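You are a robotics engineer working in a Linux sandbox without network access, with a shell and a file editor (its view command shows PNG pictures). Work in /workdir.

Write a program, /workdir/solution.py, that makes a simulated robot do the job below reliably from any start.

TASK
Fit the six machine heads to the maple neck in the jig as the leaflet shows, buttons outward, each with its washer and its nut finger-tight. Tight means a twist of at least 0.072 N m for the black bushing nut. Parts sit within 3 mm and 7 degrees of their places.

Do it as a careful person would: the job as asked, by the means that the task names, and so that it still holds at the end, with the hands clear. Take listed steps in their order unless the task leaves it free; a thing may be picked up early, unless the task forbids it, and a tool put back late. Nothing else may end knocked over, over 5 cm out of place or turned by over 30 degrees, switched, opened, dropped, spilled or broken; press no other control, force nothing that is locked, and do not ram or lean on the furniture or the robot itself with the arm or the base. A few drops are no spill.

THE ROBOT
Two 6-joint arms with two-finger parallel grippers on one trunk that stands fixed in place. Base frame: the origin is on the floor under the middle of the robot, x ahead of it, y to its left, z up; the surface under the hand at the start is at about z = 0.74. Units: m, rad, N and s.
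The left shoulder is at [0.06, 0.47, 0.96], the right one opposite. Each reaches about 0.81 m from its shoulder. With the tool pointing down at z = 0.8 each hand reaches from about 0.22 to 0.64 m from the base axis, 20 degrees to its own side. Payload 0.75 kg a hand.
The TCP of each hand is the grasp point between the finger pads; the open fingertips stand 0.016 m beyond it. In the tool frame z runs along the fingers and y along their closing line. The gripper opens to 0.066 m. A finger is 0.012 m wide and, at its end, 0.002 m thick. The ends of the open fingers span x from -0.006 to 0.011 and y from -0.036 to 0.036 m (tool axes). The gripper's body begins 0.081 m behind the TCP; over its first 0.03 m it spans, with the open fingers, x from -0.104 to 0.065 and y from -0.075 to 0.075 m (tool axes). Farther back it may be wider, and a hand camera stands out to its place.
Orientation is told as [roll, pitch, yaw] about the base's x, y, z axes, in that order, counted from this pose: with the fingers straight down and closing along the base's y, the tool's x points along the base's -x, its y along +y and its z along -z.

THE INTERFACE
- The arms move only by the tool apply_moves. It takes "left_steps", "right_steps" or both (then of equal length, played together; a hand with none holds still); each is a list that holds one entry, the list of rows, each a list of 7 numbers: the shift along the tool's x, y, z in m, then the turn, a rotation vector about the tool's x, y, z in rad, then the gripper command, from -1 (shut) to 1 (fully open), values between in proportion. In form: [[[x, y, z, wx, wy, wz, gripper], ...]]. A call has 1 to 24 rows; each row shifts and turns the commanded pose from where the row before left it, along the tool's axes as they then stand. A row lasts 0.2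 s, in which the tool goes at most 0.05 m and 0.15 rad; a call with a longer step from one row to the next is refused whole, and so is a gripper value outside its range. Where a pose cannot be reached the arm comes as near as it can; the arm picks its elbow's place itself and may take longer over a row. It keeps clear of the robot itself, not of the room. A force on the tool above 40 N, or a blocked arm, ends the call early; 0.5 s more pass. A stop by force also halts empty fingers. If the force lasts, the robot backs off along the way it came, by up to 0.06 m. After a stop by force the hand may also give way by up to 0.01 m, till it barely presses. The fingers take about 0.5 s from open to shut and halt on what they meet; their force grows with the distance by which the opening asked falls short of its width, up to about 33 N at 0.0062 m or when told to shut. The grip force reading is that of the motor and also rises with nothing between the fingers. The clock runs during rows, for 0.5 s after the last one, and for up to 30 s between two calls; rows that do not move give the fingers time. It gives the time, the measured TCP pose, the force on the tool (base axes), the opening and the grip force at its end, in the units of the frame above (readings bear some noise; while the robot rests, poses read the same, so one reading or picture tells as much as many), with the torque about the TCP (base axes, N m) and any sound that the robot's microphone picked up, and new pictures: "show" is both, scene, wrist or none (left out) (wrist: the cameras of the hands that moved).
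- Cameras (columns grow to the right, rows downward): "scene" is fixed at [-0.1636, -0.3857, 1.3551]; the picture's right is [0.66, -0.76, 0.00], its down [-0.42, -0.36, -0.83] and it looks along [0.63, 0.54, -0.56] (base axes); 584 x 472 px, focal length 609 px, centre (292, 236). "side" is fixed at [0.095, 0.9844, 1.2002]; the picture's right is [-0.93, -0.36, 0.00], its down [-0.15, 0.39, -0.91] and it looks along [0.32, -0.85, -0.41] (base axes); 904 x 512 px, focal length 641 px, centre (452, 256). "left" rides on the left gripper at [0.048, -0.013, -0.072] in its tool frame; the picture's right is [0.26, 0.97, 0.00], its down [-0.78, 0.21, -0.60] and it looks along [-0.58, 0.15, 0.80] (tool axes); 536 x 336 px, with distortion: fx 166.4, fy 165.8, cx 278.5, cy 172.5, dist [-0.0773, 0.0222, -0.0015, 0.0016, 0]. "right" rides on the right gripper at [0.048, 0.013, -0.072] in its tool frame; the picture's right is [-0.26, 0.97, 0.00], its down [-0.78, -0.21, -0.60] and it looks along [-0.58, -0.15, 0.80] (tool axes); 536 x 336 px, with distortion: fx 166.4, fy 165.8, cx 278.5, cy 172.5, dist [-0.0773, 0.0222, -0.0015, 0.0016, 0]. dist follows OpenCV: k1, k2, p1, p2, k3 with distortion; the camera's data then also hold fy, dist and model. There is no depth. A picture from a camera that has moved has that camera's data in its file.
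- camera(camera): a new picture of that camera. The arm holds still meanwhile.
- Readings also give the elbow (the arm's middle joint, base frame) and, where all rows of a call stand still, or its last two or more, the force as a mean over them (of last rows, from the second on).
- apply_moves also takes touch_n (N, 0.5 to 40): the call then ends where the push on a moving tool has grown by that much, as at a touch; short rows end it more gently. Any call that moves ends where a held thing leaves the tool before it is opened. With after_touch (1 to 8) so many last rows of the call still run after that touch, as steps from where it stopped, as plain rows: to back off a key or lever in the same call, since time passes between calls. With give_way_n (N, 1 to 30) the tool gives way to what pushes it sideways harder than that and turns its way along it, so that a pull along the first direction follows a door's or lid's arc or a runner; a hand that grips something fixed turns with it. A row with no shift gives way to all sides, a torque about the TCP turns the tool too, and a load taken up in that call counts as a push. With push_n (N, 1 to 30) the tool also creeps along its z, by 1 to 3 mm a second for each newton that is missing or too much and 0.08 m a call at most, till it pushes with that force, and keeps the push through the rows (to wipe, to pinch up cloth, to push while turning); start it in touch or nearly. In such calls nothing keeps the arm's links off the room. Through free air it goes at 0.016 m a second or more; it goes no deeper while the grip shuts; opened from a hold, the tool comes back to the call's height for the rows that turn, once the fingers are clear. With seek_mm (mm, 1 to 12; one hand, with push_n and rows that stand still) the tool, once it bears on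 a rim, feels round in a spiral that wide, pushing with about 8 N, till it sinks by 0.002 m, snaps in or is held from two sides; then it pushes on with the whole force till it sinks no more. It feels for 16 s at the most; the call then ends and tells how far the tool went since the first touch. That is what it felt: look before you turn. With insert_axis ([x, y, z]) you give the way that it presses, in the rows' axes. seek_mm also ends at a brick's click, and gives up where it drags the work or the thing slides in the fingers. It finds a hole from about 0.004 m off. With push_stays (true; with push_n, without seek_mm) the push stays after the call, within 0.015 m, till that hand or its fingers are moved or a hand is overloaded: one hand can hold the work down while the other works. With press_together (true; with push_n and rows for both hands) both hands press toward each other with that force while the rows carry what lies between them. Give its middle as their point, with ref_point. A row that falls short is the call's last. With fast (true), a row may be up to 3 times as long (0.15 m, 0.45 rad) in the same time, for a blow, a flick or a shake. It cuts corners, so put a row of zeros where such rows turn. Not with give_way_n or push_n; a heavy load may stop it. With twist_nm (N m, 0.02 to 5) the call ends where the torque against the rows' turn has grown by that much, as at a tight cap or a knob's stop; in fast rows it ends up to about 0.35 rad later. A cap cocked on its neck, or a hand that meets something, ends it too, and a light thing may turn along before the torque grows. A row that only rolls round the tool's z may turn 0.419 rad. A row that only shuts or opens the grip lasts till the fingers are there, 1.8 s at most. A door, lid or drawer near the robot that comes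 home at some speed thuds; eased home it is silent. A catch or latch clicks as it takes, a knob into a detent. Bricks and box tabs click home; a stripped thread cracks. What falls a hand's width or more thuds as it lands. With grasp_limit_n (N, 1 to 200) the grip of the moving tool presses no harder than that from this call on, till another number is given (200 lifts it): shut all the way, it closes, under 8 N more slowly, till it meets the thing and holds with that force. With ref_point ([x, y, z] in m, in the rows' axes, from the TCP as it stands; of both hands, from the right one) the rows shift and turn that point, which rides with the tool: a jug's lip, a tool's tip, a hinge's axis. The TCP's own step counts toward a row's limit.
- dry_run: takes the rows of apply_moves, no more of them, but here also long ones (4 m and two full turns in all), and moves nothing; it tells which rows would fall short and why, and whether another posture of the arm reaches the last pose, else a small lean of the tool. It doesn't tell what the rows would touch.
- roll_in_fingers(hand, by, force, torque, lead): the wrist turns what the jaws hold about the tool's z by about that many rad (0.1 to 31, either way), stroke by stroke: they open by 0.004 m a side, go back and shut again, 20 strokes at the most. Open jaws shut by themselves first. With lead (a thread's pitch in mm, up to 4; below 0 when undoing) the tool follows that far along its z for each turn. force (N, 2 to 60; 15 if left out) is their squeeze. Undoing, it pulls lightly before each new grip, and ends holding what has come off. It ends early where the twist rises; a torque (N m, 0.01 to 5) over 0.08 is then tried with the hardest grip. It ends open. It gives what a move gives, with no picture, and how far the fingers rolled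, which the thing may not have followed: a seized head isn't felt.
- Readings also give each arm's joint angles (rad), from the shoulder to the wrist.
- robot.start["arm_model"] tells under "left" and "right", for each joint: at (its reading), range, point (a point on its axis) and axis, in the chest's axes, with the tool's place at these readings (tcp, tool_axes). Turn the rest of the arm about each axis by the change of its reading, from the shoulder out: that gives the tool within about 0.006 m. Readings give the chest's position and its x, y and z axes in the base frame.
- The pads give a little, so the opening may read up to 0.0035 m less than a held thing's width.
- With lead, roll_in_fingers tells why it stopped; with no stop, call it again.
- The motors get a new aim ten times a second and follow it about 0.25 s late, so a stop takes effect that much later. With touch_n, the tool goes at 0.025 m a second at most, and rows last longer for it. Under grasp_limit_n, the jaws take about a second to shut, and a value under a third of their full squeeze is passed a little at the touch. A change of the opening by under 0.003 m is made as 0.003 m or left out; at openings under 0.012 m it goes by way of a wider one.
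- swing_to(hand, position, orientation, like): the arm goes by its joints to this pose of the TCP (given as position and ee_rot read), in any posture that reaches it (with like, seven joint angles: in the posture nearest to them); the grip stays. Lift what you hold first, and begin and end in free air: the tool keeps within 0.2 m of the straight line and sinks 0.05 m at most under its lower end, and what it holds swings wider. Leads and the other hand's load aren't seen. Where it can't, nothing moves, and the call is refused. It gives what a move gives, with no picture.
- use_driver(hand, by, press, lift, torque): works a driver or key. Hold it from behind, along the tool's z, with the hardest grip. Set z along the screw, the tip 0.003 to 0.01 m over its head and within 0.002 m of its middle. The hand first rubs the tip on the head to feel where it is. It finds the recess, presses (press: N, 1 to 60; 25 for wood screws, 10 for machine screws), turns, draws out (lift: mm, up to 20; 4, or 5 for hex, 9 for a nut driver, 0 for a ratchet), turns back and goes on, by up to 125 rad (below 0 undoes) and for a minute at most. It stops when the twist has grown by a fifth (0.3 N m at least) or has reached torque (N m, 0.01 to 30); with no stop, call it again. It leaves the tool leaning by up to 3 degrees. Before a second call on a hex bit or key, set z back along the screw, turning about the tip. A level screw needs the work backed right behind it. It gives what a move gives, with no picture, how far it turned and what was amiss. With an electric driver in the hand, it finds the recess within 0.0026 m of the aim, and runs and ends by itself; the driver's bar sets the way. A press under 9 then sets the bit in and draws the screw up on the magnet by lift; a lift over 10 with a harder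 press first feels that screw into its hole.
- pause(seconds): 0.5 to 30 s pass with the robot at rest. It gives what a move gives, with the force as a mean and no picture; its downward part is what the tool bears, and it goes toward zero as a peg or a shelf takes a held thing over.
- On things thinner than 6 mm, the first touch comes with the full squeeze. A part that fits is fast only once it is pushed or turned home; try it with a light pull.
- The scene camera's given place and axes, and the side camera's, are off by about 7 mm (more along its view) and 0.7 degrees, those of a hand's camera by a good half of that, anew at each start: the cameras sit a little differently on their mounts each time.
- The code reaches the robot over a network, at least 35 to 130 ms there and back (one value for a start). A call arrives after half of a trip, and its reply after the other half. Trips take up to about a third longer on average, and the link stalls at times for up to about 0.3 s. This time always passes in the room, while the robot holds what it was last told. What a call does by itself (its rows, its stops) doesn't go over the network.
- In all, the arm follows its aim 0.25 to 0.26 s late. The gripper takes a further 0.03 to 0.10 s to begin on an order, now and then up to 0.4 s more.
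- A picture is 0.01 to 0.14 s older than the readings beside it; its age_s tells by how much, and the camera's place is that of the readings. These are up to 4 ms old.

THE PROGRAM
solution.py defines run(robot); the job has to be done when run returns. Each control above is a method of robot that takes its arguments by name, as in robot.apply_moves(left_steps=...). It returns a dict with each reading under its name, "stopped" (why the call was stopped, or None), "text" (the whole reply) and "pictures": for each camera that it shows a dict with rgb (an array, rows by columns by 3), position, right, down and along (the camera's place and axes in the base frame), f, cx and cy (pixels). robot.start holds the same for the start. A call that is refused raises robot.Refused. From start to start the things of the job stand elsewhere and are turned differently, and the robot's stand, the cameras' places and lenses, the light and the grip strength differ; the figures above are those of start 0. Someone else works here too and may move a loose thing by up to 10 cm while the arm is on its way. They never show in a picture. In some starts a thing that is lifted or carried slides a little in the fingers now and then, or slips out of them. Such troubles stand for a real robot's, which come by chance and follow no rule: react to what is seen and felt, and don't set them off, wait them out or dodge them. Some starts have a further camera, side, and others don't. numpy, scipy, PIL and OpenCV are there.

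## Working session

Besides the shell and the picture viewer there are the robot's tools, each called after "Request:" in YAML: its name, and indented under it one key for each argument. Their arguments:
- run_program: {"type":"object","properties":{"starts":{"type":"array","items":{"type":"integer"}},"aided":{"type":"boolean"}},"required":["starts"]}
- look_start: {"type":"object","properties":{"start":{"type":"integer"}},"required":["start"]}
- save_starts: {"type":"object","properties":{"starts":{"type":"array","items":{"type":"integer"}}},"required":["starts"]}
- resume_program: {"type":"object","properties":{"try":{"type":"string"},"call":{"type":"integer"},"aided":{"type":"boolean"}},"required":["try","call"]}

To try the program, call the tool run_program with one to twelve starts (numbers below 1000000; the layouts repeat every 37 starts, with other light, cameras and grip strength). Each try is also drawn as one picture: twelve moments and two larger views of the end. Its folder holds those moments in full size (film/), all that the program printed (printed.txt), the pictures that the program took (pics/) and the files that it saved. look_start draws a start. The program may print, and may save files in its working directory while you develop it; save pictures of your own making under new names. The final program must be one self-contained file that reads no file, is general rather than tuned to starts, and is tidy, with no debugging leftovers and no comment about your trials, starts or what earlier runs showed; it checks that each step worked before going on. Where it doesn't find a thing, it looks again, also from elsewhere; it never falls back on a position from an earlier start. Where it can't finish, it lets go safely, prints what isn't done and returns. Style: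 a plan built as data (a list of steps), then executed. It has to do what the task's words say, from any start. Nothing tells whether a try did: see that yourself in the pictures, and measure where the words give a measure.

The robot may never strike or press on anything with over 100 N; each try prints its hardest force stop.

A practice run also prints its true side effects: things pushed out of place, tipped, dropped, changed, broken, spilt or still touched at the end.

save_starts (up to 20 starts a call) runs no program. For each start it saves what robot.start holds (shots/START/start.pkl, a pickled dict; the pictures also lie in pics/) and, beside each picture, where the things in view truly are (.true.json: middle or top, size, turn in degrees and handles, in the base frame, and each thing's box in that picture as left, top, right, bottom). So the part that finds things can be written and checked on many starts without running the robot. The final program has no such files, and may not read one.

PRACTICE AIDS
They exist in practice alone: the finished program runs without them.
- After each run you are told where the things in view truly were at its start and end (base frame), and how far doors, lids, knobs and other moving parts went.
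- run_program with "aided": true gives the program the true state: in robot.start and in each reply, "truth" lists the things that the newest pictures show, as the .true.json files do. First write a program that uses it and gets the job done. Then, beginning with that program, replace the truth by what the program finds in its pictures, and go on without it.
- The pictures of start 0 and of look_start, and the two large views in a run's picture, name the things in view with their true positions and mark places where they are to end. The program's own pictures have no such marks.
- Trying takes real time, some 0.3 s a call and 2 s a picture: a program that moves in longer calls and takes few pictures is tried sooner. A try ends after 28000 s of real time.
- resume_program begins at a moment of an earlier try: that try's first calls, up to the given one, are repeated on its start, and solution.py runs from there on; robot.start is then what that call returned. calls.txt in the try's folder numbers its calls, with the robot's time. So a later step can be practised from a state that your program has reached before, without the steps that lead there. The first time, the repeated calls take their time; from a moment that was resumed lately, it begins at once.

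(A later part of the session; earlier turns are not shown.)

```bash
cd /workdir && cat src/e_cell.py src/f_plan.py src/d_partsneck.py
```

```text
# ---------------------------------------------------------------------------------------------- the cell

TRAVEL_HEIGHT, HOVER = 0.115, 0.03


class Cell:
    """Both arms, calibrated against the jig, and their ways across the bench."""

    def __init__(self, robot):
        self.robot = robot
        self.arms = [Arm(robot, "left"), Arm(robot, "right")]
        self.sightings, self.mounts, self.parked = [], {}, set()
        self.views = []

    def other(self, arm):
        return self.arms[1 - self.arms.index(arm)]

    def nearer(self, place):
        return min(self.arms, key=lambda arm: np.linalg.norm(place - arm.root))

    def park(self, arm):
        if arm not in self.parked:
            self.travel(arm, frame(arm.root * [1, 1, 0] + [0.3, -0.1 * np.sign(arm.shoulder[1]), 0.26], hand_axes(0.0)), yields=False)
            self.parked.add(arm)

    def rise(self, arm, height):
        """Straight up, drawing in toward the shoulder where the arm's reach asks for it."""
        pose = arm.pose
        if pose[2, 3] < height - 5 * MM:
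            first = shifted(pose, min(HOVER, height - pose[2, 3]) * UP)
            arm.move(self.within_reach(arm, first, 0.02), self.within_reach(arm, shifted(pose, (height - pose[2, 3]) * UP)), stride=0.02)

    @staticmethod
    def within_reach(arm, pose, slack=-0.02):
        inward = unit((arm.root - pose[:3, 3]) * [1, 1, 0])
        for way in np.arange(0, 0.1, MM):
            if arm.solve(shifted(pose, way * inward), slack) is not None:
                return shifted(pose, way * inward)
        return pose

    def travel(self, arm, goal, height=TRAVEL_HEIGHT, yields=True, **options):
        """Up, across by the joints and down to `goal`; the other arm makes room first."""
        if yields:
            self.park(self.other(arm))
        self.parked.discard(arm)
        self.rise(arm, height)
        above = self.within_reach(arm, shifted(goal, max(0.0, height - goal[2, 3]) * UP))
        path = arm.arc(arm.joints_for(above), height - 5 * MM)
        if goal[2, 3] < height:
            path += path[-1:] + arm.line([goal], 0.02, start=path[-1])
        if arm.follow(path, **options):
            raise Setback(f"the {arm.side} arm was stopped on its way: {arm.reply['stopped']}")

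    def vantage(self, arm, target, distance, swing=0.0, tilt=0.0, aside=0.0):
        """A reachable pose from which the camera has `target` clear of the fingers."""
        sight = unit(np.array([-0.2, aside, 1.0]))
        heading = heading_of(target - arm.root)
        options = itertools.product(np.arange(tilt, 49 * DEG, 3 * DEG), (1.0, 0.75, 0.5, 0.25, 0.0), np.arange(0, 0.2, 0.015))
        for lean, share, back in sorted(options, key=lambda o: o[0] + abs(swing) * (1 - o[1]) + 8 * o[2]):
            axes = hand_axes(heading + swing * share, lean)
            camera = target - axes @ sight * (distance + back)
            pose = frame(camera - axes @ (arm.mount[:3, 3] - TCP_TO_TIPS[:3, 3]), axes)
            pose[2, 3] = max(pose[2, 3], 0.075)
            if arm.solve(pose) is not None:
                return pose
        raise Setback(f"the {arm.side} camera cannot look at {np.round(target, 3)}")

    def snap(self, arm, pose, **options):
        self.travel(arm, pose, rest=3, look=True, **options)
        return arm.seen()

    def find_jig(self):
        """Look over the bench until the plate is seen, and move the frame's origin under it."""
        for (x, tilt), (arm, y) in itertools.product([(0.36, 8), (0.44, 22), (0.3, 0)], zip(self.arms[::-1], (-0.12, 0.12))):
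            view = self.snap(arm, frame([x, y, 0.25], hand_axes(0.0, tilt * DEG)))
            score, plate = spot_plate(view, np.arange(0.25, 0.8, 2 * MM), np.arange(-0.4, 0.4, 2 * MM))
            if score > 0.75 and fit_plate(view, inverse(plate) @ view.pose):
                for each in self.arms:
                    each.base = inverse(plate) @ each.base
                return
        raise Setback("the jig's plate is not in sight")

    def sight_plate(self, view, doubt):
        """Add the view to the calibration if it shows the plate within `doubt` of where it is expected."""
        score, plate = spot_plate(view, np.arange(-0.06 - doubt, 0.06 + doubt, 2 * MM), np.arange(-0.084 - doubt, 0.084 + doubt, 2 * MM))
        fit = fit_plate(view, inverse(plate) @ view.pose) if score > 0.6 else None
        if fit:
            self.sightings.append((view, *fit))
        return bool(fit)

    def calibrate(self):
        looks = [(0.26, 0, 10, 0.0, 66), (0.22, 70, 5, 0.0, 40), (0.27, 35, 35, -0.2, 20), (0.20, 0, 0, 0.15, 66),
                 (0.24, -35, 35, 0.2, 30), (0.22, -75, 5, 0.0, 50), (0.30, -50, 20, -0.2, 14), (0.20, 10, 42, 0.0, 66)]
        self.sightings, self.views = [], []
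        for arm in self.arms[::-1]:
            views = []
            for distance, swing, tilt, aside, opening in looks:
                arm.opening = opening * MM
                views.append(self.snap(arm, self.vantage(arm, PLATE_TOP * UP, distance, swing * DEG, tilt * DEG, aside), height=0.075))
            if sum(self.sight_plate(view, 0.03) for view in views) < 5:
                raise Setback(f"the {arm.side} camera does not make out the plate")
            self.mounts[arm] = fit_fingers(views)
            self.views += views
        calibrate(self.arms, self.sightings, self.mounts)
        for view in self.views:
            view.locate()

    def look_at(self, place, distance=0.21, swing=0.0, arm=None):
        arm = arm or self.nearer(place)
        arm.opening = FULL_OPENING
        return self.snap(arm, self.vantage(arm, np.asarray(place, float), distance, swing), height=0.1)



# ------------------------------------------------------------------------------------------ choosing grips

def slab(x0, x1, y0, y1, top):
    return np.array([[x, y, top] for x in (x0, x1) for y in (y0, y1)])


BOARD_TOP, POCKET_FLOOR, REST_TOP, REST_FRONT, REST_BACK = 8 * MM, 12 * MM, 24 * MM, 0.515, 0.56
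WASHER_SEAT, NUT_SEAT, THREAD_START, ROUND_POST, POST_TOP = 38 * MM, 40 * MM, 46.2 * MM, 53.5 * MM, 59 * MM
FIXTURES = [slab(-0.043, 0.043, 0.07, 0.572, BOARD_TOP),       # the jig's board,
            slab(-0.051, 0.051, -0.077, 0.077, PLATE_TOP),     # its pocket plate
            slab(-0.041, 0.041, REST_FRONT, REST_BACK, REST_TOP),          # and its heel rest
            slab(RAIL_X - RAIL_HALF, RAIL_X + RAIL_HALF, *RAIL_Y, RAIL_TOP),       # the rail along the bench's front
            slab(-0.25, 0.3, 0.695, 0.84, 0.04)]               # the parts of another job


class Ground:
    """How high things stand on the bench, widened by a narrow, a fair and a wide margin."""
    STEP, CORNER, SHAPE = 1.5 * MM, np.array([-0.5, -0.45]), (580, 880)
    MARGINS, PRICES = (1.5 * MM, 4.5 * MM, 9 * MM), (np.inf, 2.5, 0.6)

    def __init__(self, blocks):
        heights, self.floors = np.zeros(self.SHAPE, np.float32), (0.0, RAIL_TOP, PLATE_TOP, WASHER_SEAT)
        for block in sorted(blocks, key=lambda block: block[:, 2].max()):
            cv2.fillConvexPoly(heights, cv2.convexHull(self.cells(block)[:, ::-1].copy()), float(block[:, 2].max()))
        sizes = [2 * round(margin / self.STEP) + 1 for margin in self.MARGINS]
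        self.levels = [heights] + [cv2.dilate(heights, cv2.getStructuringElement(cv2.MORPH_ELLIPSE, (size, size))) for size in sizes]

    def cells(self, points):
        return np.clip(np.round((points[:, :2] - self.CORNER) / self.STEP), 0, np.array(self.SHAPE) - 1).astype(np.int32)

    def top(self, points, widened=0):
        return self.levels[widened][tuple(self.cells(np.atleast_2d(points)).T)]

    def crowding(self, points, floor=0.0):
        """The price of having the hand's `points` near things that stand out above `floor`."""
        cells = tuple(self.cells(points).T)
        for level, margin, price in zip(self.levels[1:], self.MARGINS, self.PRICES):
            if (level[cells] > np.maximum(floor + MM, points[:, 2] - min(0.6 * margin, 2.5 * MM))).any():
                return price
        return 0.0


@functools.cache
def hand_points(*openings):
    """Points on the fingers, the gripper's face and the camera, in the frame of the fingertips."""
    points = [[x, y, -0.093] for x in np.linspace(-0.107, 0.063, 18) for y in np.linspace(-0.076, 0.076, 16)]
    points += [[0.055, y, -0.084] for y in np.linspace(-0.035, 0.035, 8)]
    for opening, side, back in itertools.product(openings, (-1, 1), np.array([0, 3, 7, 12, 18, 25, 33, 42, 52, 64, 78]) * MM):
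        a, b, c, d = finger_corners(opening, side, back)[4:]
        count = 3 + int(back / 0.012)
        points += [*np.linspace(a, b, count), *np.linspace(c, d, count), *np.linspace(a, c, count)[1:-1], *np.linspace(b, d, count)[1:-1]]
    return np.array(points)


Grip = namedtuple("Grip", "opening width force lowest")
GRIPS = {HEAD.name: Grip(24 * MM, 7.8 * MM, 200, 15.5 * MM), WASHER.name: Grip(27 * MM, 16.2 * MM, 12, 0.0), NUT.name: Grip(25 * MM, 13.3 * MM, 20, 0.0)}
HEADINGS, TILTS = np.arange(0, 360, 7.5) * DEG, np.arange(0, 49, 6) * DEG
TIP_HALF = 4.93 * MM


def grip_pose(kind, place, heading, tilt):
    """The fingertips' pose for taking a part that stands at `place`. Flat parts are taken with the tips' low corners."""
    back = TIP_HALF * {HEAD.name: 0.0, NUT.name: min(1.0, tilt / (40 * DEG)), WASHER.name: min(0.75, tilt / (24 * DEG))}[kind.name]
    lift = GRIPS[kind.name].lowest + TIP_HALF * np.sin(tilt)
    return frame(place + lift * UP + back * np.cos(tilt) * along(heading), hand_axes(heading, tilt))


def strain(arm, pose):
    """How badly the arm is placed for fine work at `pose`."""
    q = arm.solve(pose)
    if q is None or arm.solve(shifted(pose, HOVER * UP)) is None:
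        return np.inf
    return 5 * max(0.0, 0.7 - q[2]) + 8 * max(0.0, q[1] - 1.08) + 3 * max(0.0, 0.5 - q[4]) + 0.1 * abs(q[5]) + 0.1 * abs(q[3]) + 4 * max(0.0, abs(q[5]) - 2.7)


def grip_costs(arm, kind, place, ground):
    """The cost of each tilt (rows) and heading (columns) of the hand at a part that stands at `place`."""
    grip, costs = GRIPS[kind.name], np.full((len(TILTS), len(HEADINGS)), np.inf)
    if np.hypot(*(place - arm.root)[:2]) < 0.79:
        points = hand_points(grip.opening, grip.width)
        for (i, tilt), (j, heading) in itertools.product(enumerate(TILTS), enumerate(HEADINGS)):
            pose = grip_pose(kind, place, heading, tilt)
            cost = strain(arm, pose)
            if cost < np.inf:
                costs[i, j] = cost + ground.crowding(apply(pose, points), place[2]) + 2.0 * tilt ** 2 + 0.5 * tilt
    return costs


def foothold(part):
    """The place at which the part is taken: a washer that leans on the rail is taken clear of the rail."""
    x, y, _ = part.place
    return np.array([RAIL_X + np.sign(x - RAIL_X) * 13.5 * MM if part.leans and part.kind is WASHER else x, y, part.floor])


def taking_costs(arm, part, ground):
    """Like `grip_costs`; at a flat part both fingertips have to find something to stand on."""
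    place, costs = foothold(part), grip_costs(arm, part.kind, foothold(part), ground)
    if part.kind is not HEAD:
        sideways = np.array([along(heading + np.pi / 2) for heading in HEADINGS]) * GRIPS[part.kind.name].opening / 2
        costs[:, np.minimum(ground.top(place + sideways, 1), ground.top(place - sideways, 1)) < part.floor - MM] += 6.0
        costs += (part.leans or part.floor > 0) * 3.0 * TILTS[:, None] + part.leans * 8.0 * np.abs(np.sin(HEADINGS))
    return costs


Carry = namedtuple("Carry", "cost arm part tilt heading turn target")
Carry.__doc__ = "Take `part` with `arm` at this `tilt` and `heading`, `turn` the hand about the vertical and put the part at the place `target`."


def best_carry(arm, part, taking, target, leaving):
    """Join the costs of `taking` the part and of `leaving` it at the pose `target`; only a head has to keep to its yaw."""
    if part.kind is NUT:
        taking = np.where(np.abs(wrap(HEADINGS - part.yaw, NUT.period)) <= HEADINGS[1] / 2 + 1e-9, taking, np.inf)
    if part.kind is HEAD:
        turn = heading_of(target[:, 0]) - part.yaw
        leaving = np.roll(leaving, -int(round(turn / HEADINGS[1])), axis=1)
        costs = taking + np.maximum(leaving, (np.roll(leaving, 1, axis=1) + np.roll(leaving, -1, axis=1)) / 2)
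    else:
        costs = taking + leaving.min(1, keepdims=True)
    i, j = np.unravel_index(costs.argmin(), costs.shape)
    if part.kind is not HEAD:
        turn = HEADINGS[leaving[i].argmin()] - HEADINGS[j]
    return Carry(costs[i, j], arm, part, TILTS[i], HEADINGS[j], turn, target[:3, 3])


def stroke_costs(costs, steps):
    """From the `costs` of single poses, those of clockwise strokes over so many `steps`, by the heading at which they start."""
    return np.max([np.roll(costs, step, axis=1) for step in range(steps + 1)], axis=0)


def cheapest(options):
    return min(options, key=lambda option: option[0])


def neck_hold(spot, pitch, roll):
    """The fingertips' pose on the neck, in its frame: leaning by `pitch` toward the headstock and by `roll` across."""
    height = max(9 * MM, 1.5 * MM + 32 * MM * np.sin(roll) + TIP_HALF * np.sin(pitch))
    return frame([(19 * MM - height) * np.tan(roll), spot, height], rot_y(-roll) @ hand_axes(-np.pi / 2, pitch))


def best_hold(arm, ground, spots, pitches, course):
    """The hold that suits all of the neck's `course`: (pose, where along the neck it is propped, whether it rises)."""
    def cost(spot, pitch, roll):
        hold, total = neck_hold(spot, pitch, roll), 0.5 * pitch + 6 * roll ** 2 + roll
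        for pose, prop, rises in course:
            tips = pose @ hold
            q = arm.solve(tips)
            if q is None:
                return np.inf
            torque = 15 * wrist_reach(q) + borne(spot, prop) * np.hypot(*(tips[:3, 3] - arm.root)[:2])
            total += (min(strain(arm, tips), 6) + min(ground.crowding(apply(tips, hand_points(0.05))), 30)) / len(course)
            total += 2 * max(0.0, torque - (10.6 if rises else 11.6)) ** 2
        return total

    options = itertools.product(spots, pitches * DEG, np.arange(0, 25, 3) * DEG)
    price, choice = min((cost(*option), option) for option in options)
    if price == np.inf:
        raise Setback("the neck is out of reach")
    log('hold', round(price, 2), choice[0], round(choice[1] / DEG), round(choice[2] / DEG))
    return neck_hold(*choice)


def borne(spot, prop):
    """The part of the neck's weight that a hand at `spot` bears while the neck is propped at `prop`."""
    return NECK_WEIGHT * (NECK_BALANCE - prop) / (spot - prop)


NECK_SHIFT, HEEL_LANE, OVER_POSTS = 0.12, 0.095, 0.076


def heel_course(neck):
    """The neck's way while its heel is drawn along the jig and laid on the rest; the headstock trails on the bench."""
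    length = 0.6
    tip = apply(neck, [0, NECK_TIP, 0]) * [1, 1, 0]
    heel, end = apply(neck, [0, NECK_TIP + length, 0]) * [1, 1, 0], NECK_SHIFT + NECK_TIP + length - 0.012
    beside = max(heel[1], end - 0.035)
    course = [(neck, NECK_TIP, False)]
    for goal in np.array([[min(heel[0], HEEL_LANE + 0.02), heel[1], 0.008], [HEEL_LANE, beside, 0.010], [HEEL_LANE, beside, 0.048],
                          [-0.018, end, 0.048], [-0.018, end, 0.027]]):
        for point in np.linspace(heel, goal, 12):
            tip = (point - length * unit(point - tip)) * [1, 1, 0]
        course.append((lying(tip, goal, NECK_TIP), NECK_TIP, goal[2] > 0.04))
        heel = goal
    return course


def headstock_course(neck):
    """The neck's way from beside the plate to over the posts, while its heel slides on the rest."""
    x, y, z = neck[:3, 3]
    prop = apply(neck, [0, (REST_BACK - y) / neck[1, 1], 0]) * [1, 1, 0] + REST_TOP * UP
    out = max(x, 0.094)
    return [(neck, REST_FRONT - y, False), (lying([out, y, z + 2 * MM], prop + 2 * MM * UP), REST_FRONT - y, False),
            (lying([out, y, OVER_POSTS], prop), REST_BACK - y, True), (lying([0, y, OVER_POSTS], prop), REST_BACK - y, True),
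            (lying([0, 0, OVER_POSTS], [0, REST_BACK, REST_TOP]), REST_BACK, False)]


# ------------------------------------------------------------------------------------------------ the neck

HEADSTOCK = np.array([[-21.5, 103], [-24, 82], [-37, 62], [-36.5, -70], [-12, -92], [36.5, -78], [37, 62], [24, 82], [21.5, 103]])
FRETBOARD = np.array([[-27.5, 570], [-21, 106], [21, 106], [27.5, 570]])
DOTS = np.array([[0, 753 - 648 * 1.0297 / 2 ** (fret / 12)] for fret in (3, 5, 7, 9, 15, 17, 19, 21)])
HOLES = np.array([[x, y] for x in (22, -22) for y in (-42, 0, 42)])
HEADSTOCK_TOP, FRETBOARD_TOP = 14 * MM, 26 * MM
NECK = Kind("neck", [Piece(prism(HEADSTOCK[2:7], 0, 14)), Piece(prism(HEADSTOCK[[0, 1, 2, 6, 7, 8]], 0, 14))]
            + [Piece(prism([[x, y + more] for x in (-27, 27) for more in (0, 47.2)], 0, 28)) for y in np.arange(99, 560, 47.2)], 2 * np.pi, 0.33, 28 * MM)


def border(corners, spacing):
    """Points along a polygon that runs counter-clockwise, with their outward normals."""
    points, normals = [], []
    for a, b in zip(corners, corners[1:]):
        count = max(1, int(np.linalg.norm(b - a) / spacing))
        points += [a + (b - a) * share for share in (np.arange(count) + 0.5) / count]
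        normals += [unit(np.array([b[1] - a[1], a[0] - b[0], 0]))] * count
    return prism(points, 0), np.array(normals)


@functools.cache
def neck_edges():
    def circles(centres, radius, way):
        points = prism([centre + offset for centre in centres for offset in ring(radius, 12)], 0)
        return points, np.tile(prism(ring(way / MM, 12), 0), (len(centres), 1))

    return [("maple", HEADSTOCK_TOP, HEADSTOCK_TOP, *circles(HOLES, 5.0, -1)),
            ("white", FRETBOARD_TOP, FRETBOARD_TOP, *circles(DOTS, 3.0, 1)),
            ("maple", HEADSTOCK_TOP, HEADSTOCK_TOP, *border(HEADSTOCK[1:8], 6)),
            ("black", FRETBOARD_TOP, FRETBOARD_TOP - 6 * MM, *border(FRETBOARD[[2, 3, 0, 1]], 9))]


def neck_outlines(view, _, pose, hidden_by=(), reach=1.0):
    """Like `outlines`, for the holes, the headstock's rim and the fretboard's sides up to `reach` along the neck."""
    for tone, top, bottom, points, outward in neck_edges():
        outward, rays = outward @ pose[:3, :3].T, view.pose[:3, 3] - apply(pose, points)
        points = points + np.where(np.sum(outward * rays, 1) > 0, bottom, top)[:, None] * UP
        shown = view.sees(apply(pose, points)) & (points[:, 1] < reach) & (rays[:, 2] / np.sum(rays ** 2, 1) > 1.6)
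        if shown.any():
            yield tone, points[shown], *view.across(apply(pose, points[shown]), np.cross(outward[shown], pose[:3, 2]), outward[shown])


def headstock_pattern(local):
    """How bright the headstock, its holes and the fretboard's start look at these places."""
    x, y = local[..., 0] / MM, local[..., 1] / MM + 20
    near, far = (np.interp(y, *HEADSTOCK[side].T[::-1]) for side in (slice(4, None, -1), slice(4, None)))
    holes = np.min([np.hypot(x - a, y - b) for a, b in HOLES], 0) < 5
    return np.where((x > near) & (x < far) & (y < 105), np.where(holes, -0.5, 1.0), 0.0) - ((np.abs(x) < 22) & (y >= 105))


def spot_neck(views, xs, ys):
    """Search the stretch of bench `xs` by `ys` for the headstock; gives the best match's score and the neck's pose."""
    step, best = xs[1] - xs[0], (0.0, None)
    rows, columns = int(0.06 / step), int(0.125 / step)
    grid = np.stack(np.meshgrid(np.arange(-rows, rows + 1), np.arange(-columns, columns + 1), indexing="ij"), -1) * step
    flats = [np.where(view.from_above(view.clear, xs, ys, HEADSTOCK_TOP), np.log(view.from_above(view.tones["maple"], xs, ys, HEADSTOCK_TOP) + 1), np.nan)
             for view in views]
    flats = [np.nan_to_num(flat, nan=np.nanmedian(flat)).astype(np.float32) for flat in flats if np.isfinite(flat).mean() > 0.1]
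    for yaw in np.arange(-30, 31, 3) * DEG:
        pattern = cv2.GaussianBlur(headstock_pattern(grid @ rot_z(yaw)[:2, :2]).astype(np.float32), (0, 0), 1.5 * MM / step)
        for flat in flats:
            _, score, _, (j, i) = cv2.minMaxLoc(cv2.matchTemplate(flat + np.indices(flat.shape).sum(0).astype(np.float32) % 2 * 0.05, pattern, cv2.TM_CCOEFF_NORMED))
            if score > best[0]:
                best = (score, frame([xs[i + rows], ys[j + columns], 0], rot_z(yaw)) @ frame([0, -20 * MM, 0]))
    return best


def fit_neck(views, pose, spread):
    """The neck's pose from its edges, working outward from the headstock."""
    for reach, spans in ((0.15, (4, 3)), (0.3, (4, 3)), (1.0, (4, 3, 2, 1.5))):
        neck = fit_part(views, Part(NECK, pose), spread, spans, axes=pose[:3, :3], trace=functools.partial(neck_outlines, reach=reach))
        pose = neck.pose
    return neck


NECK_TIP, NECK_BALANCE, NECK_WEIGHT = -0.092, 0.265, 6.3


def lying(point, toward, at=0.0):
    """The neck's pose with its underside running from `point`, which lies `at` along it, toward `toward`."""
    length = unit(np.subtract(toward, point))
    width = unit(np.cross(length, UP))
    return frame(point - at * length, np.array([width, length, np.cross(width, length)]).T)
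```

```bash
cd /workdir && grep -n -A28 '== lay the neck' runs/026_start1/printed.txt | cut -c1-220; grep -A40 '== lay the neck' runs/026_start25/printed.txt | cut -c1-220
```

```text
57:[212] == lay the neck over the posts 579
58-[214] neck 0.78 [133.3, -22.1, -0.3, -3.6, -3.8, -18.9] 1.0
59-[214] hold 0.15 0.44 0 0
60-[215] hover [0.3, 0.2, 0.0, 1.2, -0.1, -2.1] 0.84
61-[219] gripped 49.8 [-1.1, 1.3, -2.6]
62-[220]   carried [-0.9, -0.4, -0.9] [-2.1, 3.8, 8.6] [-0.1  4.6 -0.1] 18 49.8 None
63-[221]   carried [-0.4, -0.5, -1.0] [3.1, 1.5, -2.7] [0.6 4.9 0.2] 16 49.8 None
64-[222]   carried [-0.8, -2.0, -1.7] [-4.1, 6.1, -2.3] [0.3 5.7 2.4] 12 49.8 None
65-[223]   carried [0.4, -1.3, 1.5] [3.5, -1.9, -5.3] [0.4 3.9 0.1] 13 49.8 None
66-[224]   carried [-1.2, 0.1, -0.4] [-0.5, 4.1, -2.5] [ 0.3 -0.3  0.4] 2 49.8 None
67-[229] neck 0.67 [95.8, 121.1, 3.8, 45.2, 11.3, 226.5] 0.94
68-[229] hold 0.38 0.17 20 0
69-[231] hover [-0.6, 1.2, 1.0, 0.3, 0.5, -0.4] 0.9
70-[235] gripped 44.6 [1.1, -0.4, -0.7]
71-[238]   carried [1.4, 0.0, -1.2] [-3.2, -0.0, 5.0] [-0.2  4.5 -0. ] 15 44.6 None
72-[239]   carried [1.8, 1.5, -0.7] [5.3, -1.3, 3.2] [-0.   4.1  0.2] 13 44.6 None
73-[240]   seen [99.9, 123.6, 77.0, -109.9, -13.8, 227.2] expected [2.6, -0.1, 2.5] 0.53 ([41.8, 362.4, 61.5], -77.0, 7)
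74-lay the neck over the posts: the headstock is not in sight
75-[249] neck 0.67 [95.6, 119.7, 3.8, 46.2, 8.3, 221.4] 0.95
76-[249] hold 0.38 0.17 20 0
77-[251] hover [-0.7, 1.5, 0.9, 0.1, 0.8, 0.7] 0.9
78-[255] gripped 43.3 [-0.7, -0.7, -2.3]
79-[258]   carried [-0.2, -0.2, -1.9] [2.0, 2.0, -0.5] [-0.   4.4  0.2] 14 43.1 None
80-[259]   carried [-0.9, 1.8, -2.9] [5.6, 1.8, -2.1] [0.  4.6 0.1] 15 43.1 None
81-[260]   seen [93.4, 122.6, 72.1, -108.8, -11.4, 219.0] expected [0.0, 0.0, 0.0] 0.0 ([38.8, 362.4, 60.5], -78.0, 6)
82-lay the neck over the posts: the headstock is not in sight
83-[269] neck 0.67 [93.2, 119.1, 3.7, 46.4, 8.4, 217.0] 0.93
84-[269] hold 0.38 0.17 20 0
85-[271] hover [-0.9, 1.2, -0.1, 0.6, 0.9, -0.4] 0.91
[332] == lay the neck over the posts 757
[334] neck 0.77 [120.4, -28.5, -0.8, -3.9, -2.3, -6.2] 1.0
[334] hold 0.59 0.52 0 9
[335] hover [2.2, -0.4, -0.8, 0.4, -0.2, -3.0] 0.8
[339] gripped 53.7 [2.0, -0.9, 1.2]
[340]   carried [-0.1, -0.9, -0.1] [-3.9, -6.0, 6.7] [-0.1  5.1  0.4] 25 53.7 None
[341]   carried [-0.5, -4.4, 0.3] [-1.8, 0.5, -8.6] [0.6 4.6 2.4] 8 53.7 None
[342]   carried [-0.3, -2.9, -3.1] [-5.0, 9.4, -6.7] [0.7 5.3 2.7] 9 53.7 None
[343]   carried [0.8, -1.0, 0.9] [1.7, -9.9, -0.7] [0.7 3.9 0.3] 12 53.7 None
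[344]   carried [-0.9, 0.7, -1.3] [4.2, 2.7, 4.4] [ 0.3 -1.4  1.1] 9 53.7 None
[349] neck 0.68 [88.5, 121.2, 5.2, 36.4, 78.0, 217.7] 0.99
[349] hold 0.35 0.17 20 0
[350] hover [-0.0, 1.4, 0.7, -0.3, 0.8, -3.3] 0.92
[354] gripped 44.7 [0.6, -0.2, -0.2]
[357]   carried [0.5, 0.8, -0.6] [-1.2, -0.7, 3.0] [ 0.2  4.6 -0. ] 20 44.7 None
[358]   carried [0.2, 3.2, -2.4] [5.9, 3.7, 3.3] [-0.1  5.5  0.6] 19 44.7 None
[359]   seen [94.0, 123.0, 74.8, -109.8, -31.6, 225.5] expected [-0.7, -2.9, 2.4] 1.0 ([44.3, 354.7, 60.5], -77.0, 6)
[360]   carried [1.1, -0.8, 0.1] [4.0, -0.3, -8.4] [0.4 4.8 0.1] 17 44.7 None
[361]   seen [1.0, 121.6, 75.4, -115.3, 19.5, 12.2] expected [1.3, -0.2, -0.0] 0.88 ([1.4, 360.4, 60.5], -89.0, 7)
[362]   carried [-2.9, 0.7, -1.2] [4.3, 4.9, 0.8] [-0.1  0.5  2.3] 15 44.7 None
[363]   seen [-1.6, 1.3, 73.0, -84.4, 4.3, 6.3] expected [1.0, 0.6, -1.1] 0.84 ([-0.5, 239.4, 65.5], -90.0, 5)
[364]   carried [0.6, 0.5, 0.1] [-1.8, 1.1, -0.1] [-0.5  0.5  1.9] 12 44.7 None
[367]   seen [-0.9, -0.5, 71.3, -82.7, 6.4, 7.4] expected [-0.3, -0.3, -0.3] 0.78 ([0.4, 238.4, 64.5], -90.0, 5)
[368]   carried [0.1, -1.4, -0.6] [0.2, 0.9, -1.0] [0.5 0.5 0.9] 5 44.7 None
[371]   seen [1.1, 0.4, 68.6, -75.8, -1.6, 10.9] expected [1.0, 0.5, 1.9] 0.87 ([1.4, 238.4, 62.5], -90.0, 4)
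[372]   carried [2.4, 0.1, 2.6] [-1.3, -10.6, 6.9] [-0.1  0.4  0.1] 1 44.7 None
[376]   seen [-1.6, 0.5, 61.3, -66.0, 2.7, 4.3] expected [-0.9, 0.0, -3.6] 0.96 ([0.5, 239.4, 58.5], -90.0, 4)
[377]   carried [-0.4, 0.2, -0.5] [-3.1, -1.4, -0.1] [-0.   0.1  1.3] 9 44.7 None
[378]   seen [-0.6, 0.2, 54.8, -51.6, -0.6, 7.9] expected [-0.2, 0.1, -1.3] 0.98 ([0.4, 238.4, 54.5], -90.0, 3)
[379]   carried [-0.7, -0.1, -0.7] [0.4, -0.3, -2.1] [-0.4  0.2  1.9] 13 44.7 None
[380]   seen [0.3, -0.4, 47.8, -39.1, -2.5, 6.3] expected [1.3, -0.3, -1.5] 0.92 ([1.4, 238.4, 50.5], -90.0, 2)
[381]   carried [0.0, -1.1, -1.2] [-4.0, -1.8, 0.5] [-0.1  0.1  1.6] 11 44.7 None
[382]   seen [-0.5, -0.9, 38.7, -26.8, -5.3, 4.1] expected [-0.6, 0.2, -0.8] 0.74 ([0.4, 238.4, 45.5], -90.0, 1)
[383]   carried [-0.7, -0.9, -2.3] [-1.0, 4.6, -0.6] [-0.4  0.6  2.3] 15 44.7 None
[384]   seen [-1.6, -1.0, 27.4, -8.3, -12.1, 0.6] expected [-0.8, -0.1, -0.4] 0.69 ([0.4, 237.4, 38.5], -90.0, 1)
[385]   carried [1.8, -1.8, 3.5] [-5.0, -4.8, -8.3] [ 0.1 -2.   1.2] 17 44.7 None
[386]   seen [0.8, -1.8, 26.7, 1.9, 4.6, 1.8] expected [0.3, 0.1, 1.3] 0.51 ([3.4, 237.3, 38.5], -90.0, 1)
lay the neck over the posts: the headstock is not in sight
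[405] neck 0.69 [90.6, 121.1, 3.2, 47.5, 16.2, 225.2] 0.98
[405] hold 0.35 0.17 20 0
[406] hover [0.3, 1.1, 0.8, -0.2, 0.2, -1.6] 0.92
```

```bash
cd /workdir && ls runs/026_start1/pics | sed -n '95,125p' | tr '\n' ' '; ls runs/026_start1; cat mont.py; sed -n 1,200p devtools.py
```

```text
098_right.json 098_right.png 099_right.json 099_right.png 103_left.json 103_left.png 108_left.json 108_left.png 113_left.json 113_left.png 121_left.json 121_left.png 123_left.json 123_left.png 126_left.json 126_left.png 132_left.json 132_left.png 136_left.json 136_left.png 148_left.json 148_left.png 150_left.json 150_left.png 153_left.json 153_left.png 159_left.json 159_left.png 163_left.json 163_left.png 178_left.json calls.txt
film
film.png
log.pkl
pics
printed.txt
solution.py
state117.pkl
state145.pkl
state166.pkl
state187.pkl
state212.pkl
state34.pkl
state346.pkl
state4.pkl
state71.pkl
state92.pkl
views46.pkl
views59.pkl
views71.pkl
import sys
from PIL import Image, ImageDraw
def mont(files,out,cols=2,scale=1.5,crop=None):
    ims=[]
    for f in files:
        im=Image.open(f).convert('RGB') if isinstance(f,str) else Image.fromarray(f)
        if crop: im=im.crop(crop)
        im=im.resize((int(im.width*scale),int(im.height*scale)),Image.BICUBIC)
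        if isinstance(f,str): ImageDraw.Draw(im).text((3,3),f.split('/')[-1],fill=(255,0,0))
        ims.append(im)
    w=max(i.width for i in ims);h=max(i.height for i in ims)
    W=Image.new('RGB',(w*cols,h*((len(ims)+cols-1)//cols)))
    for j,im in enumerate(ims): W.paste(im,((j%cols)*w,(j//cols)*h))
    W.save(out)
if __name__=='__main__':
    crop=eval(sys.argv[3]); mont(sys.argv[4:],'v/a.png',int(sys.argv[1]),float(sys.argv[2]),crop)
from scipy.optimize import least_squares
import pickle, time, os, sys, traceback
np.set_printoptions(precision=1, suppress=True, linewidth=200)
class FakeRobot:
    def __init__(self, start): self.start = start
def mm(v): return np.round(np.asarray(v) * 1000, 1).tolist()
def dump_view(v): return dict(rgb=v.rgb.astype(np.uint8), focal=v.focal, centre=v.centre, dist=v.dist, side=v.arm.side, q=v.q, width=v.width, pose=v.pose, tips=v.tips)
def load_view(d, arms=None):
    v = View.__new__(View); v.__dict__.update(d); v.arm = arms[d['side']] if arms else None; return v
class Recorder:
    """wraps the robot, logs every call and reply"""
    def __init__(self, robot):
        self._r, self.start, self.Refused, self.n, self.last = robot, robot.start, robot.Refused, 0, robot.start
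        self._f = open('log.pkl', 'wb'); pickle.dump(('start', {}, dict(robot.start)), self._f)
    def __getattr__(self, name):
        def call(**kw):
            r = getattr(self._r, name)(**kw); self.n += 1; self.last = r
            pickle.dump((name, kw, dict(r)), self._f); self._f.flush(); return r
        return call
def read_log(path):
    out = []
    with open(path + '/log.pkl', 'rb') as f:
        while True:
            try: out.append(pickle.load(f))
            except EOFError: return out
class Replay:
    class Refused(Exception): pass
    def __init__(self, path):
        self.log = read_log(path); self.start = self.log[0][2]; self.n = 0
    def __getattr__(self, name):
        def call(**kw):
            self.n += 1
            if self.n >= len(self.log): raise SystemExit('end of log')
            assert self.log[self.n][0] == name, (self.n, name)
            self.last = self.log[self.n][2]; return self.last
        return call
def things(reply):
    T = reply['truth']; return T['things'] if isinstance(T, dict) else T
def dev_cell(robot, cal='/workdir/v/cal0.pkl'):
    c = Cell(robot)
    for a, (e, b) in zip(c.arms, pickle.load(open(cal, 'rb'))): a.errors, a.base = e, b
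    return c
def true_of(c, T, word, near):
    t = min((t for t in T if word in t['name']), key=lambda t: np.hypot(*(np.array(t['centre'][:2]) - near)))
    return apply(c.arms[0].base, np.array(t['centre']) + [.0007, .0015, .0008]), t['yaw'] * DEG
ROBOT=[None]
def log(*a): print(f"[{getattr(ROBOT[0],'n',0)}]",*a)
def record(robot):
    if not isinstance(robot,Replay): robot=Recorder(robot)
    ROBOT[0]=robot; return robot
def save_state(job,name,quiet=False):
    d=dict(cal=[(a.errors,a.base,a.lead,a.opening) for a in job.arms],loose=[(p.kind.name,p.pose,p.floor) for p in job.loose],fitted={k:p.pose for k,p in job.fitted.items()},neck=job.neck and job.neck.pose,parked=[a.side for a in job.parked],model=job.robot.start['arm_model'],n=ROBOT[0].n)
    pickle.dump(d,open(name+".pkl","wb"));quiet or log("saved",name)
def load_state(robot,path):
    d=pickle.load(open(path,'rb'));robot.start.setdefault('arm_model',d['model']);job=Job(robot);K={k.name:k for k in(HEAD,WASHER,NUT)}
    for a,c in zip(job.arms,d['cal']):a.errors,a.base,a.lead,a.opening=c
    job.loose=[Part(K[k],p,0,*f) for k,p,*f in d["loose"]];job.fitted={k:Part(K[k[0]],p) for k,p in d['fitted'].items()};job.neck=None if d['neck'] is None else Part(NECK,d['neck']);job.parked={a for a in job.arms if a.side in d['parked']}
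    return job
def run_views(path,state):
    L=read_log(path);d=pickle.load(open(state,'rb'));R=FakeRobot(L[0][2]);R.start.setdefault('arm_model',d['model']);arms={};V={}
    for s,c in zip(('left','right'),d['cal']):
        a=Arm(R,s);a.errors,a.base=c[:2];arms[s]=a
    for n,(name,kw,r) in enumerate(L):
        if n and r.get('pictures') and 'left_position' in r:
            for s in r['pictures']:
                if s in arms: arms[s].read(r);V[n]=View(r['pictures'][s],arms[s])
    return V,L
def draw(view,parts,centre=None,half=40,scale=5,hidden_by=(),trace=None):
    c=view.project(parts[0].place if centre is None else centre).round().astype(int)
    pad=cv2.copyMakeBorder(view.rgb.astype(np.uint8),half*3,half*3,half*3,half*3,cv2.BORDER_CONSTANT);x0,y0=np.clip(c,-half,[536+half,336+half])+half*2
    im=cv2.resize(pad[y0:y0+2*half,x0:x0+2*half],None,fx=scale,fy=scale,interpolation=cv2.INTER_CUBIC)
    for part,col in zip(parts,[(255,0,0),(0,255,0),(0,0,255),(255,0,255),(0,255,255),(255,255,0)]*3):
        for _,_,px,_ in (trace or outlines)(view,part.kind.pieces,part.pose,hidden_by):
            for p in px: cv2.circle(im,tuple(np.round((p-c+half+.5)*scale-.5).astype(int).tolist()),1,col,-1)
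    return im
def tru(arm,word,near,r=None,off=(.0007,.0045,.0003)):
    r=r or arm.reply
    try:T=[t for t in things(r) if word in t['name']]
    except Exception: return None
    if not T:return None
    t=min(T,key=lambda t:np.linalg.norm(apply(arm.base,np.array(t['centre'])+off)-near))
    return mm(apply(arm.base,np.array(t['centre'])+off)),t['yaw'],t['tilt']

def dump_views(views):
    try:
        n=getattr(ROBOT[0],'n',0)
        if isinstance(ROBOT[0],Recorder): pickle.dump([dump_view(v) for v in views],open(f'views{n}.pkl','wb'))
    except Exception as e: print('dump',e)
```

```bash
cd /workdir && python3 mont.py 2 1.4 None runs/026_start1/pics/240_right.png runs/026_start25/pics/359_right.png runs/026_start25/pics/386_right.png runs/026_start20/pics/501_right.png; cat src/d_parts.py
```

```text
# ------------------------------------------------------------------------------------------ the small parts

Piece = namedtuple("Piece", "corners tone hole", defaults=(None, False))
Kind = namedtuple("Kind", "name pieces period radius height")
SIGN = {"black": -1, "white": 1, "steel": 1, "maple": 1, "mirror": 0}


def prism(outline, *heights):
    return np.array([[x, y, z] for z in heights for x, y in outline]) * MM


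def ring(radius, count=16):
    return [radius * along(angle)[:2] for angle in np.arange(count) * 2 * np.pi / count]


def rounded(x0, x1, half, radius):
    return [[(x0 + x1) / 2 + np.sign(x) * ((x1 - x0) / 2 - radius) + x, np.sign(y) * (half - radius) + y]
            for x, y in np.array(ring(radius, 12)) @ rot_z(15 * DEG)[:2, :2]]


def head_pieces(sunk=0.4):
    return [Piece(prism(rounded(-10, 14, 10, 2.5), sunk, 11.8), "black"),
            Piece(prism(rounded(26.6, 42, 10.7, 7), 7.5, 9.9), "white"),
            Piece(prism([[14, -2], [14, 2], [27, -2], [27, 2]], 6.7, 10.7)),
            Piece(prism(ring(4.5), 12, 35.5), "steel"),
            Piece(prism(ring(3.0), 35.5, 46.5))]


BUTTON = np.array([34.3, 0, 8.7]) * MM
HEAD = Kind("machine head", head_pieces(), 2 * np.pi, 17 * MM, 47 * MM)
WASHER = Kind("washer", [Piece(prism(ring(8.7, 30), 1.8), "mirror"), Piece(prism(ring(4.9, 20), 1.8), "mirror", True)], 0, 9 * MM, 2 * MM)
NUT = Kind("nut", [Piece(prism(ring(8.08, 6), 0, 7), "black")], np.pi / 3, 8.1 * MM, 7 * MM)
HINT_HEIGHTS = {HEAD.name: 8 * MM, WASHER.name: 1 * MM, NUT.name: 3.5 * MM}
RAIL_X, RAIL_Y, RAIL_HALF, RAIL_TOP = -0.165, (-0.108, 0.188), 5 * MM, 8 * MM


@dataclass(eq=False)
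class Part:
    """A part's frame has its origin on its axis and underside; a head's x points to its button."""
    kind: Kind
    pose: np.ndarray
    quality: float = 0.0
    floor: float = 0.0              # the height of what it lies on

    @property
    def place(self):
        return self.pose[:3, 3]

    @property
    def yaw(self):
        return heading_of(self.pose[:, 0])

    @property
    def leans(self):
        return self.pose[2, 2] < np.cos(15 * DEG)


def outlines(view, pieces, pose, hidden_by=()):
    """For each piece with a tone: the points of its visible silhouette, their pixels and the normals there."""
    corners = [apply(pose, piece.corners) for piece in pieces] + list(hidden_by)
    flat = [view.project(points) for points in corners]
    hulls = [cv2.convexHull(pixels.astype(np.float32), returnPoints=False).ravel() for pixels in flat]
    covers = [pixels[hull].astype(np.float32) for pixels, hull in zip(flat, hulls)]
    hollow = [piece.hole for piece in pieces] + [False] * len(hidden_by)
    for index, piece in enumerate(pieces):
        if piece.tone is None:
            continue
        hull = hulls[index]
        sides = flat[index][np.roll(hull, -1)] - flat[index][hull]
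        ends = np.r_[0, np.cumsum(np.linalg.norm(sides, axis=1) + 1e-9)]
        spots = np.linspace(0, ends[-1], int(np.clip(ends[-1] / 2, 12, 60)), endpoint=False)
        side = np.searchsorted(ends, spots, "right") - 1
        share = ((spots - ends[side]) / np.diff(ends)[side])[:, None]
        points = piece.corners[hull][side] * (1 - share) + piece.corners[np.roll(hull, -1)][side] * share
        normals = unit(np.c_[sides[side, 1], -sides[side, 0]] + 1e-12) * (-1 if piece.hole else 1)
        pixels, shown = view.project(apply(pose, points)), view.sees(apply(pose, points))
        for other, cover in enumerate(covers):
            if other != index and not hollow[other] and not (piece.hole and other < len(pieces)):
                shown &= np.array([cv2.pointPolygonTest(cover, pixel, True) for pixel in pixels.tolist()]) < -1.5
        if shown.any():
            yield piece.tone, points[shown], pixels[shown], normals[shown]


def contrast(tone, inside, outside):
    if not SIGN[tone]:
        return np.nan_to_num(np.linalg.norm((inside - outside) / (inside + outside + 1e-9), axis=-1))
    return np.nan_to_num(SIGN[tone] * (inside - outside) / (inside + outside + 1e-9))


def seek(view, part, radius, yaws=(0.0,), hidden_by=()):
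    """Slide and turn the part's silhouette over the picture; gives the best contrast and the pose for it."""
    steps = np.arange(-radius, radius + 1e-9, max(MM, radius / 12))
    shifts = np.array([[x, y, 0] for x in steps for y in steps if np.hypot(x, y) <= radius + 1e-9])
    slides = (view.project(part.place + shifts) - view.project(part.place))[:, None]
    best = (-1.0, part.pose)
    for yaw in yaws:
        pose, scores = frame(part.place, rot_z(yaw) @ part.pose[:3, :3]), []
        for tone, _, pixels, normals in outlines(view, part.kind.pieces, pose, hidden_by):
            inside, outside = (sample(view.tones[tone], pixels + way * normals + slides) for way in (-1.3, 1.8))
            scores.append(np.tanh(contrast(tone, inside, outside) / 0.2))
        if scores:
            score = np.hstack(scores).sum(1) / max(12, sum(each.shape[1] for each in scores))
            best = max(best, (score.max(), shifted(pose, shifts[score.argmax()])), key=lambda each: each[0])
    return best


ON_BENCH = np.r_[5 * MM, 5 * MM, 0.5 * MM, 0.002, 0.002, 0.2]
ANY_WAY = np.r_[5 * MM, 5 * MM, 5 * MM, 0.3, 0.3, 0.3]


def fit_part(views, part, spread, spans=(3, 2, 1.5, 1), hidden_by=(), axes=np.eye(3), trace=outlines):
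    """The part's pose from its silhouettes. `spread` is the doubt of each shift and turn along `axes`."""
    def posed(x):
        return frame(part.place + axes @ x[:3], rot(axes @ x[3:6]) @ part.pose[:3, :3])

    values, spread = np.zeros(6 + len(SIGN)), np.r_[spread, [0.25] * len(SIGN)]
    for span in spans:
        marks, expected = [], 0
        for view in views:
            for tone, points, pixels, normals in trace(view, part.kind.pieces, posed(values), hidden_by):
                found, inside, outside, sound = edges(view.tones[tone], pixels, normals, span, SIGN[tone])
                sound &= contrast(tone, inside, outside) > 0.07
                marks.append((view, points[sound], found[sound], normals[sound], 6 + list(SIGN).index(tone)))
                expected += len(points)
        if sum(len(mark[1]) for mark in marks) < 8:
            return Part(part.kind, part.pose, 0.0, part.floor)

        def misses(x):
            pose = posed(x)
            return np.concatenate([np.sum((view.project(apply(pose, points)) - found) * normals, 1) + x[bias]
                                   for view, points, found, normals, bias in marks])

        values, _ = refine(misses, values, (0 * values, spread), max(0.5, span / 3), rounds=2)
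    return Part(part.kind, posed(values), np.sum(np.abs(misses(values)) < 0.7) / max(expected, 14), part.floor)


def hints(view, xs, ys):
    """Spots in the stretch of bench `xs` by `ys` that look like a nut, a washer or a head's button."""
    step, ys = xs[1] - xs[0], ys[np.abs(ys - view.pose[1, 3]) < 0.28]
    if len(ys) < 20:
        return
    grid = np.stack(np.meshgrid(xs, ys, [0.0], indexing="ij"), -1)[:, :, 0]
    rays = grid - view.pose[:3, 3]
    usable = (view.from_above(view.clear, xs, ys, 0.0) > 0) & (unit(rays)[..., 2] < -0.55) & (np.linalg.norm(rays, axis=-1) < 0.33)
    usable = cv2.erode((usable & (rays @ view.pose[:3, 2] > 0.02)).astype(np.uint8), np.ones((17, 17), np.uint8))

    def around(tone, height, radius):
        flat = cv2.GaussianBlur(view.from_above(view.tones[tone], xs, ys, height * MM), (0, 0), 0.7 * MM / step)
        return np.array([np.roll(flat, np.round(offset * MM / step).astype(int), (0, 1)) for offset in ring(radius, 12)])

    def standing_out(tone, inside, outside):
        return np.sort(contrast(tone, inside, outside), 0)[2:7].mean(0)

    metal, surround = around("steel", 1, 7), around("steel", 4, 13)
    wood = np.median(surround, 0) < 0.87
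    colourless = contrast("steel", around("steel", 8, 4.5).mean(0), np.median(surround, 0)) > 0.06
    for kind, least, score in [(NUT, 0.2, standing_out("black", around("black", 3.5, 5.5), around("black", 3.5, 13))),
                               (WASHER, 0.06, standing_out("steel", metal, np.maximum(surround, around("steel", 1, 1)))),
                               (HEAD, 0.18, standing_out("white", around("white", 8, 4.5), around("white", 8, 15)) * colourless)]:
        score = score * usable * wood
        for i, j in np.argwhere((score > least) & (score == cv2.dilate(score, np.ones((13, 13), np.uint8)))):
            yield score[i, j], kind, np.array([xs[i], ys[j], 0.0])


def good_views(views, place, count=3):
    """The views that have `place` close by, from above and clear of the fingers."""
    def merit(view):
        ray = view.pose[:3, 3] - place
        return ray[2] / (ray @ ray)
    around = place + prism(ring(11, 6), 4)
    return sorted((view for view in views if view.sees(around).all() and merit(view) > 1.6), key=merit, reverse=True)[:count]


def resting_places(view, kind, spot, ground):
    """Where the line of sight to the hint at `spot` meets the bench or something that a part may lie on."""
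    ray = view.pose[:3, 3] - spot - HINT_HEIGHTS[kind.name] * UP
    for floor in ground.floors:
        place = spot + ray * floor / ray[2]
        if ground.top(place)[0] - MM < floor < ground.top(place, 1)[0] + MM:
            yield place


def identify(views, kind, place):
    """The part of this kind that best explains the hint at `place`."""
    if kind is HEAD:
        yaws = np.arange(0, 360, 10) * DEG
        bodies = np.array([place - rot_z(yaw) @ (BUTTON * [1, 0, 0]) for yaw in yaws])
        darkness = [np.nan_to_num(sample(views[0].tones["black"], views[0].project(body + rot_z(yaw) @ [8 * MM, 0, 0] + prism(ring(5), 9))),
                                  nan=255).mean() for body, yaw in zip(bodies, yaws)]
        guesses = [Part(HEAD, frame(bodies[i], rot_z(yaws[i]))) for i in np.argsort(darkness)[:6]]
    else:
        guesses = [Part(kind, frame(place, rot_z(yaw))) for yaw in ((0.0, 0.35, 0.7) if kind is NUT else (0.0,))]
    score, pose = max((seek(views[0], guess, 3 * MM) for guess in guesses), key=lambda each: each[0])
    if score < 0.3:
        return Part(kind, pose)
    part = fit_part(views, Part(kind, pose), ON_BENCH * [1, 1, 3, 1, 1, 1])
    return Part(kind, part.pose, part.quality, place[2])


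def leaning_washer(views, y, side):
    """The washer that best fits leaning on this `side` of the rail near `y`."""
    def posed(angle):
        return frame([RAIL_X + side * (RAIL_HALF + RAIL_TOP / np.tan(angle) - 8.7 * MM * np.cos(angle)), y, 8.7 * MM * np.sin(angle)], rot_y(side * angle))

    score, pose = max((seek(views[0], Part(WASHER, posed(angle * DEG)), 4 * MM) for angle in (30, 37, 44, 52)), key=lambda each: each[0])
    return fit_part(views, Part(WASHER, pose), np.r_[2 * MM, 4 * MM, MM, 0.03, 0.1, 0.1]) if score > 0.3 else Part(WASHER, pose)


def find_parts(views, xs, ys, ground):
    """All heads, washers and nuts that the views show in the stretch of bench `xs` by `ys`."""
    tried, parts = [], []
    found = [(*hint, view) for view in views for hint in hints(view, xs, ys)]
    for _, kind, spot, view in sorted(found, key=lambda hint: -hint[0]):
        for place in resting_places(view, kind, spot, ground):
            seen_by = good_views(views, place)
            if seen_by and not any(kind is other and np.linalg.norm(place - known) < 6 * MM for other, known in tried):
                tried.append((kind, place))
                parts.append(identify(seen_by, kind, place))
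                if kind is WASHER and abs(place[0] - RAIL_X) < 18 * MM and RAIL_Y[0] < place[1] < RAIL_Y[1]:
                    parts += [leaning_washer(seen_by, place[1], side) for side in (-1, 1)]
    kept = []
    for part in sorted(parts, key=lambda part: (part.kind is not HEAD, 0.05 * part.leans - part.quality)):
        taken = [(other.place, 0.8 * other.kind.radius) for other in kept]
        taken += [(apply(other.pose, BUTTON), 8 * MM) for other in kept if other.kind is HEAD]
        if part.quality > 0.62 and all(np.hypot(*(part.place - spot)[:2]) > radius + 4 * MM for spot, radius in taken):
            kept.append(part)
    return keptTraceback (most recent call last):
  File "/workdir/mont.py", line 16, in <module>
    crop=eval(sys.argv[3]); mont(sys.argv[4:],'v/a.png',int(sys.argv[1]),float(sys.argv[2]),crop)
                            ~~~~^^^^^^^^^^^^^^^^^^^^^^^^^^^^^^^^^^^^^^^^^^^^^^^^^^^^^^^^^^^^^^^^^
  File "/workdir/mont.py", line 6, in mont
    im=Image.open(f).convert('RGB') if isinstance(f,str) else Image.fromarray(f)
       ~~~~~~~~~~^^^
    fp = builtins.open(filename, "rb")
FileNotFoundError: [Errno 2] No such file or directory: 'runs/026_start1/pics/240_right.png'
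```

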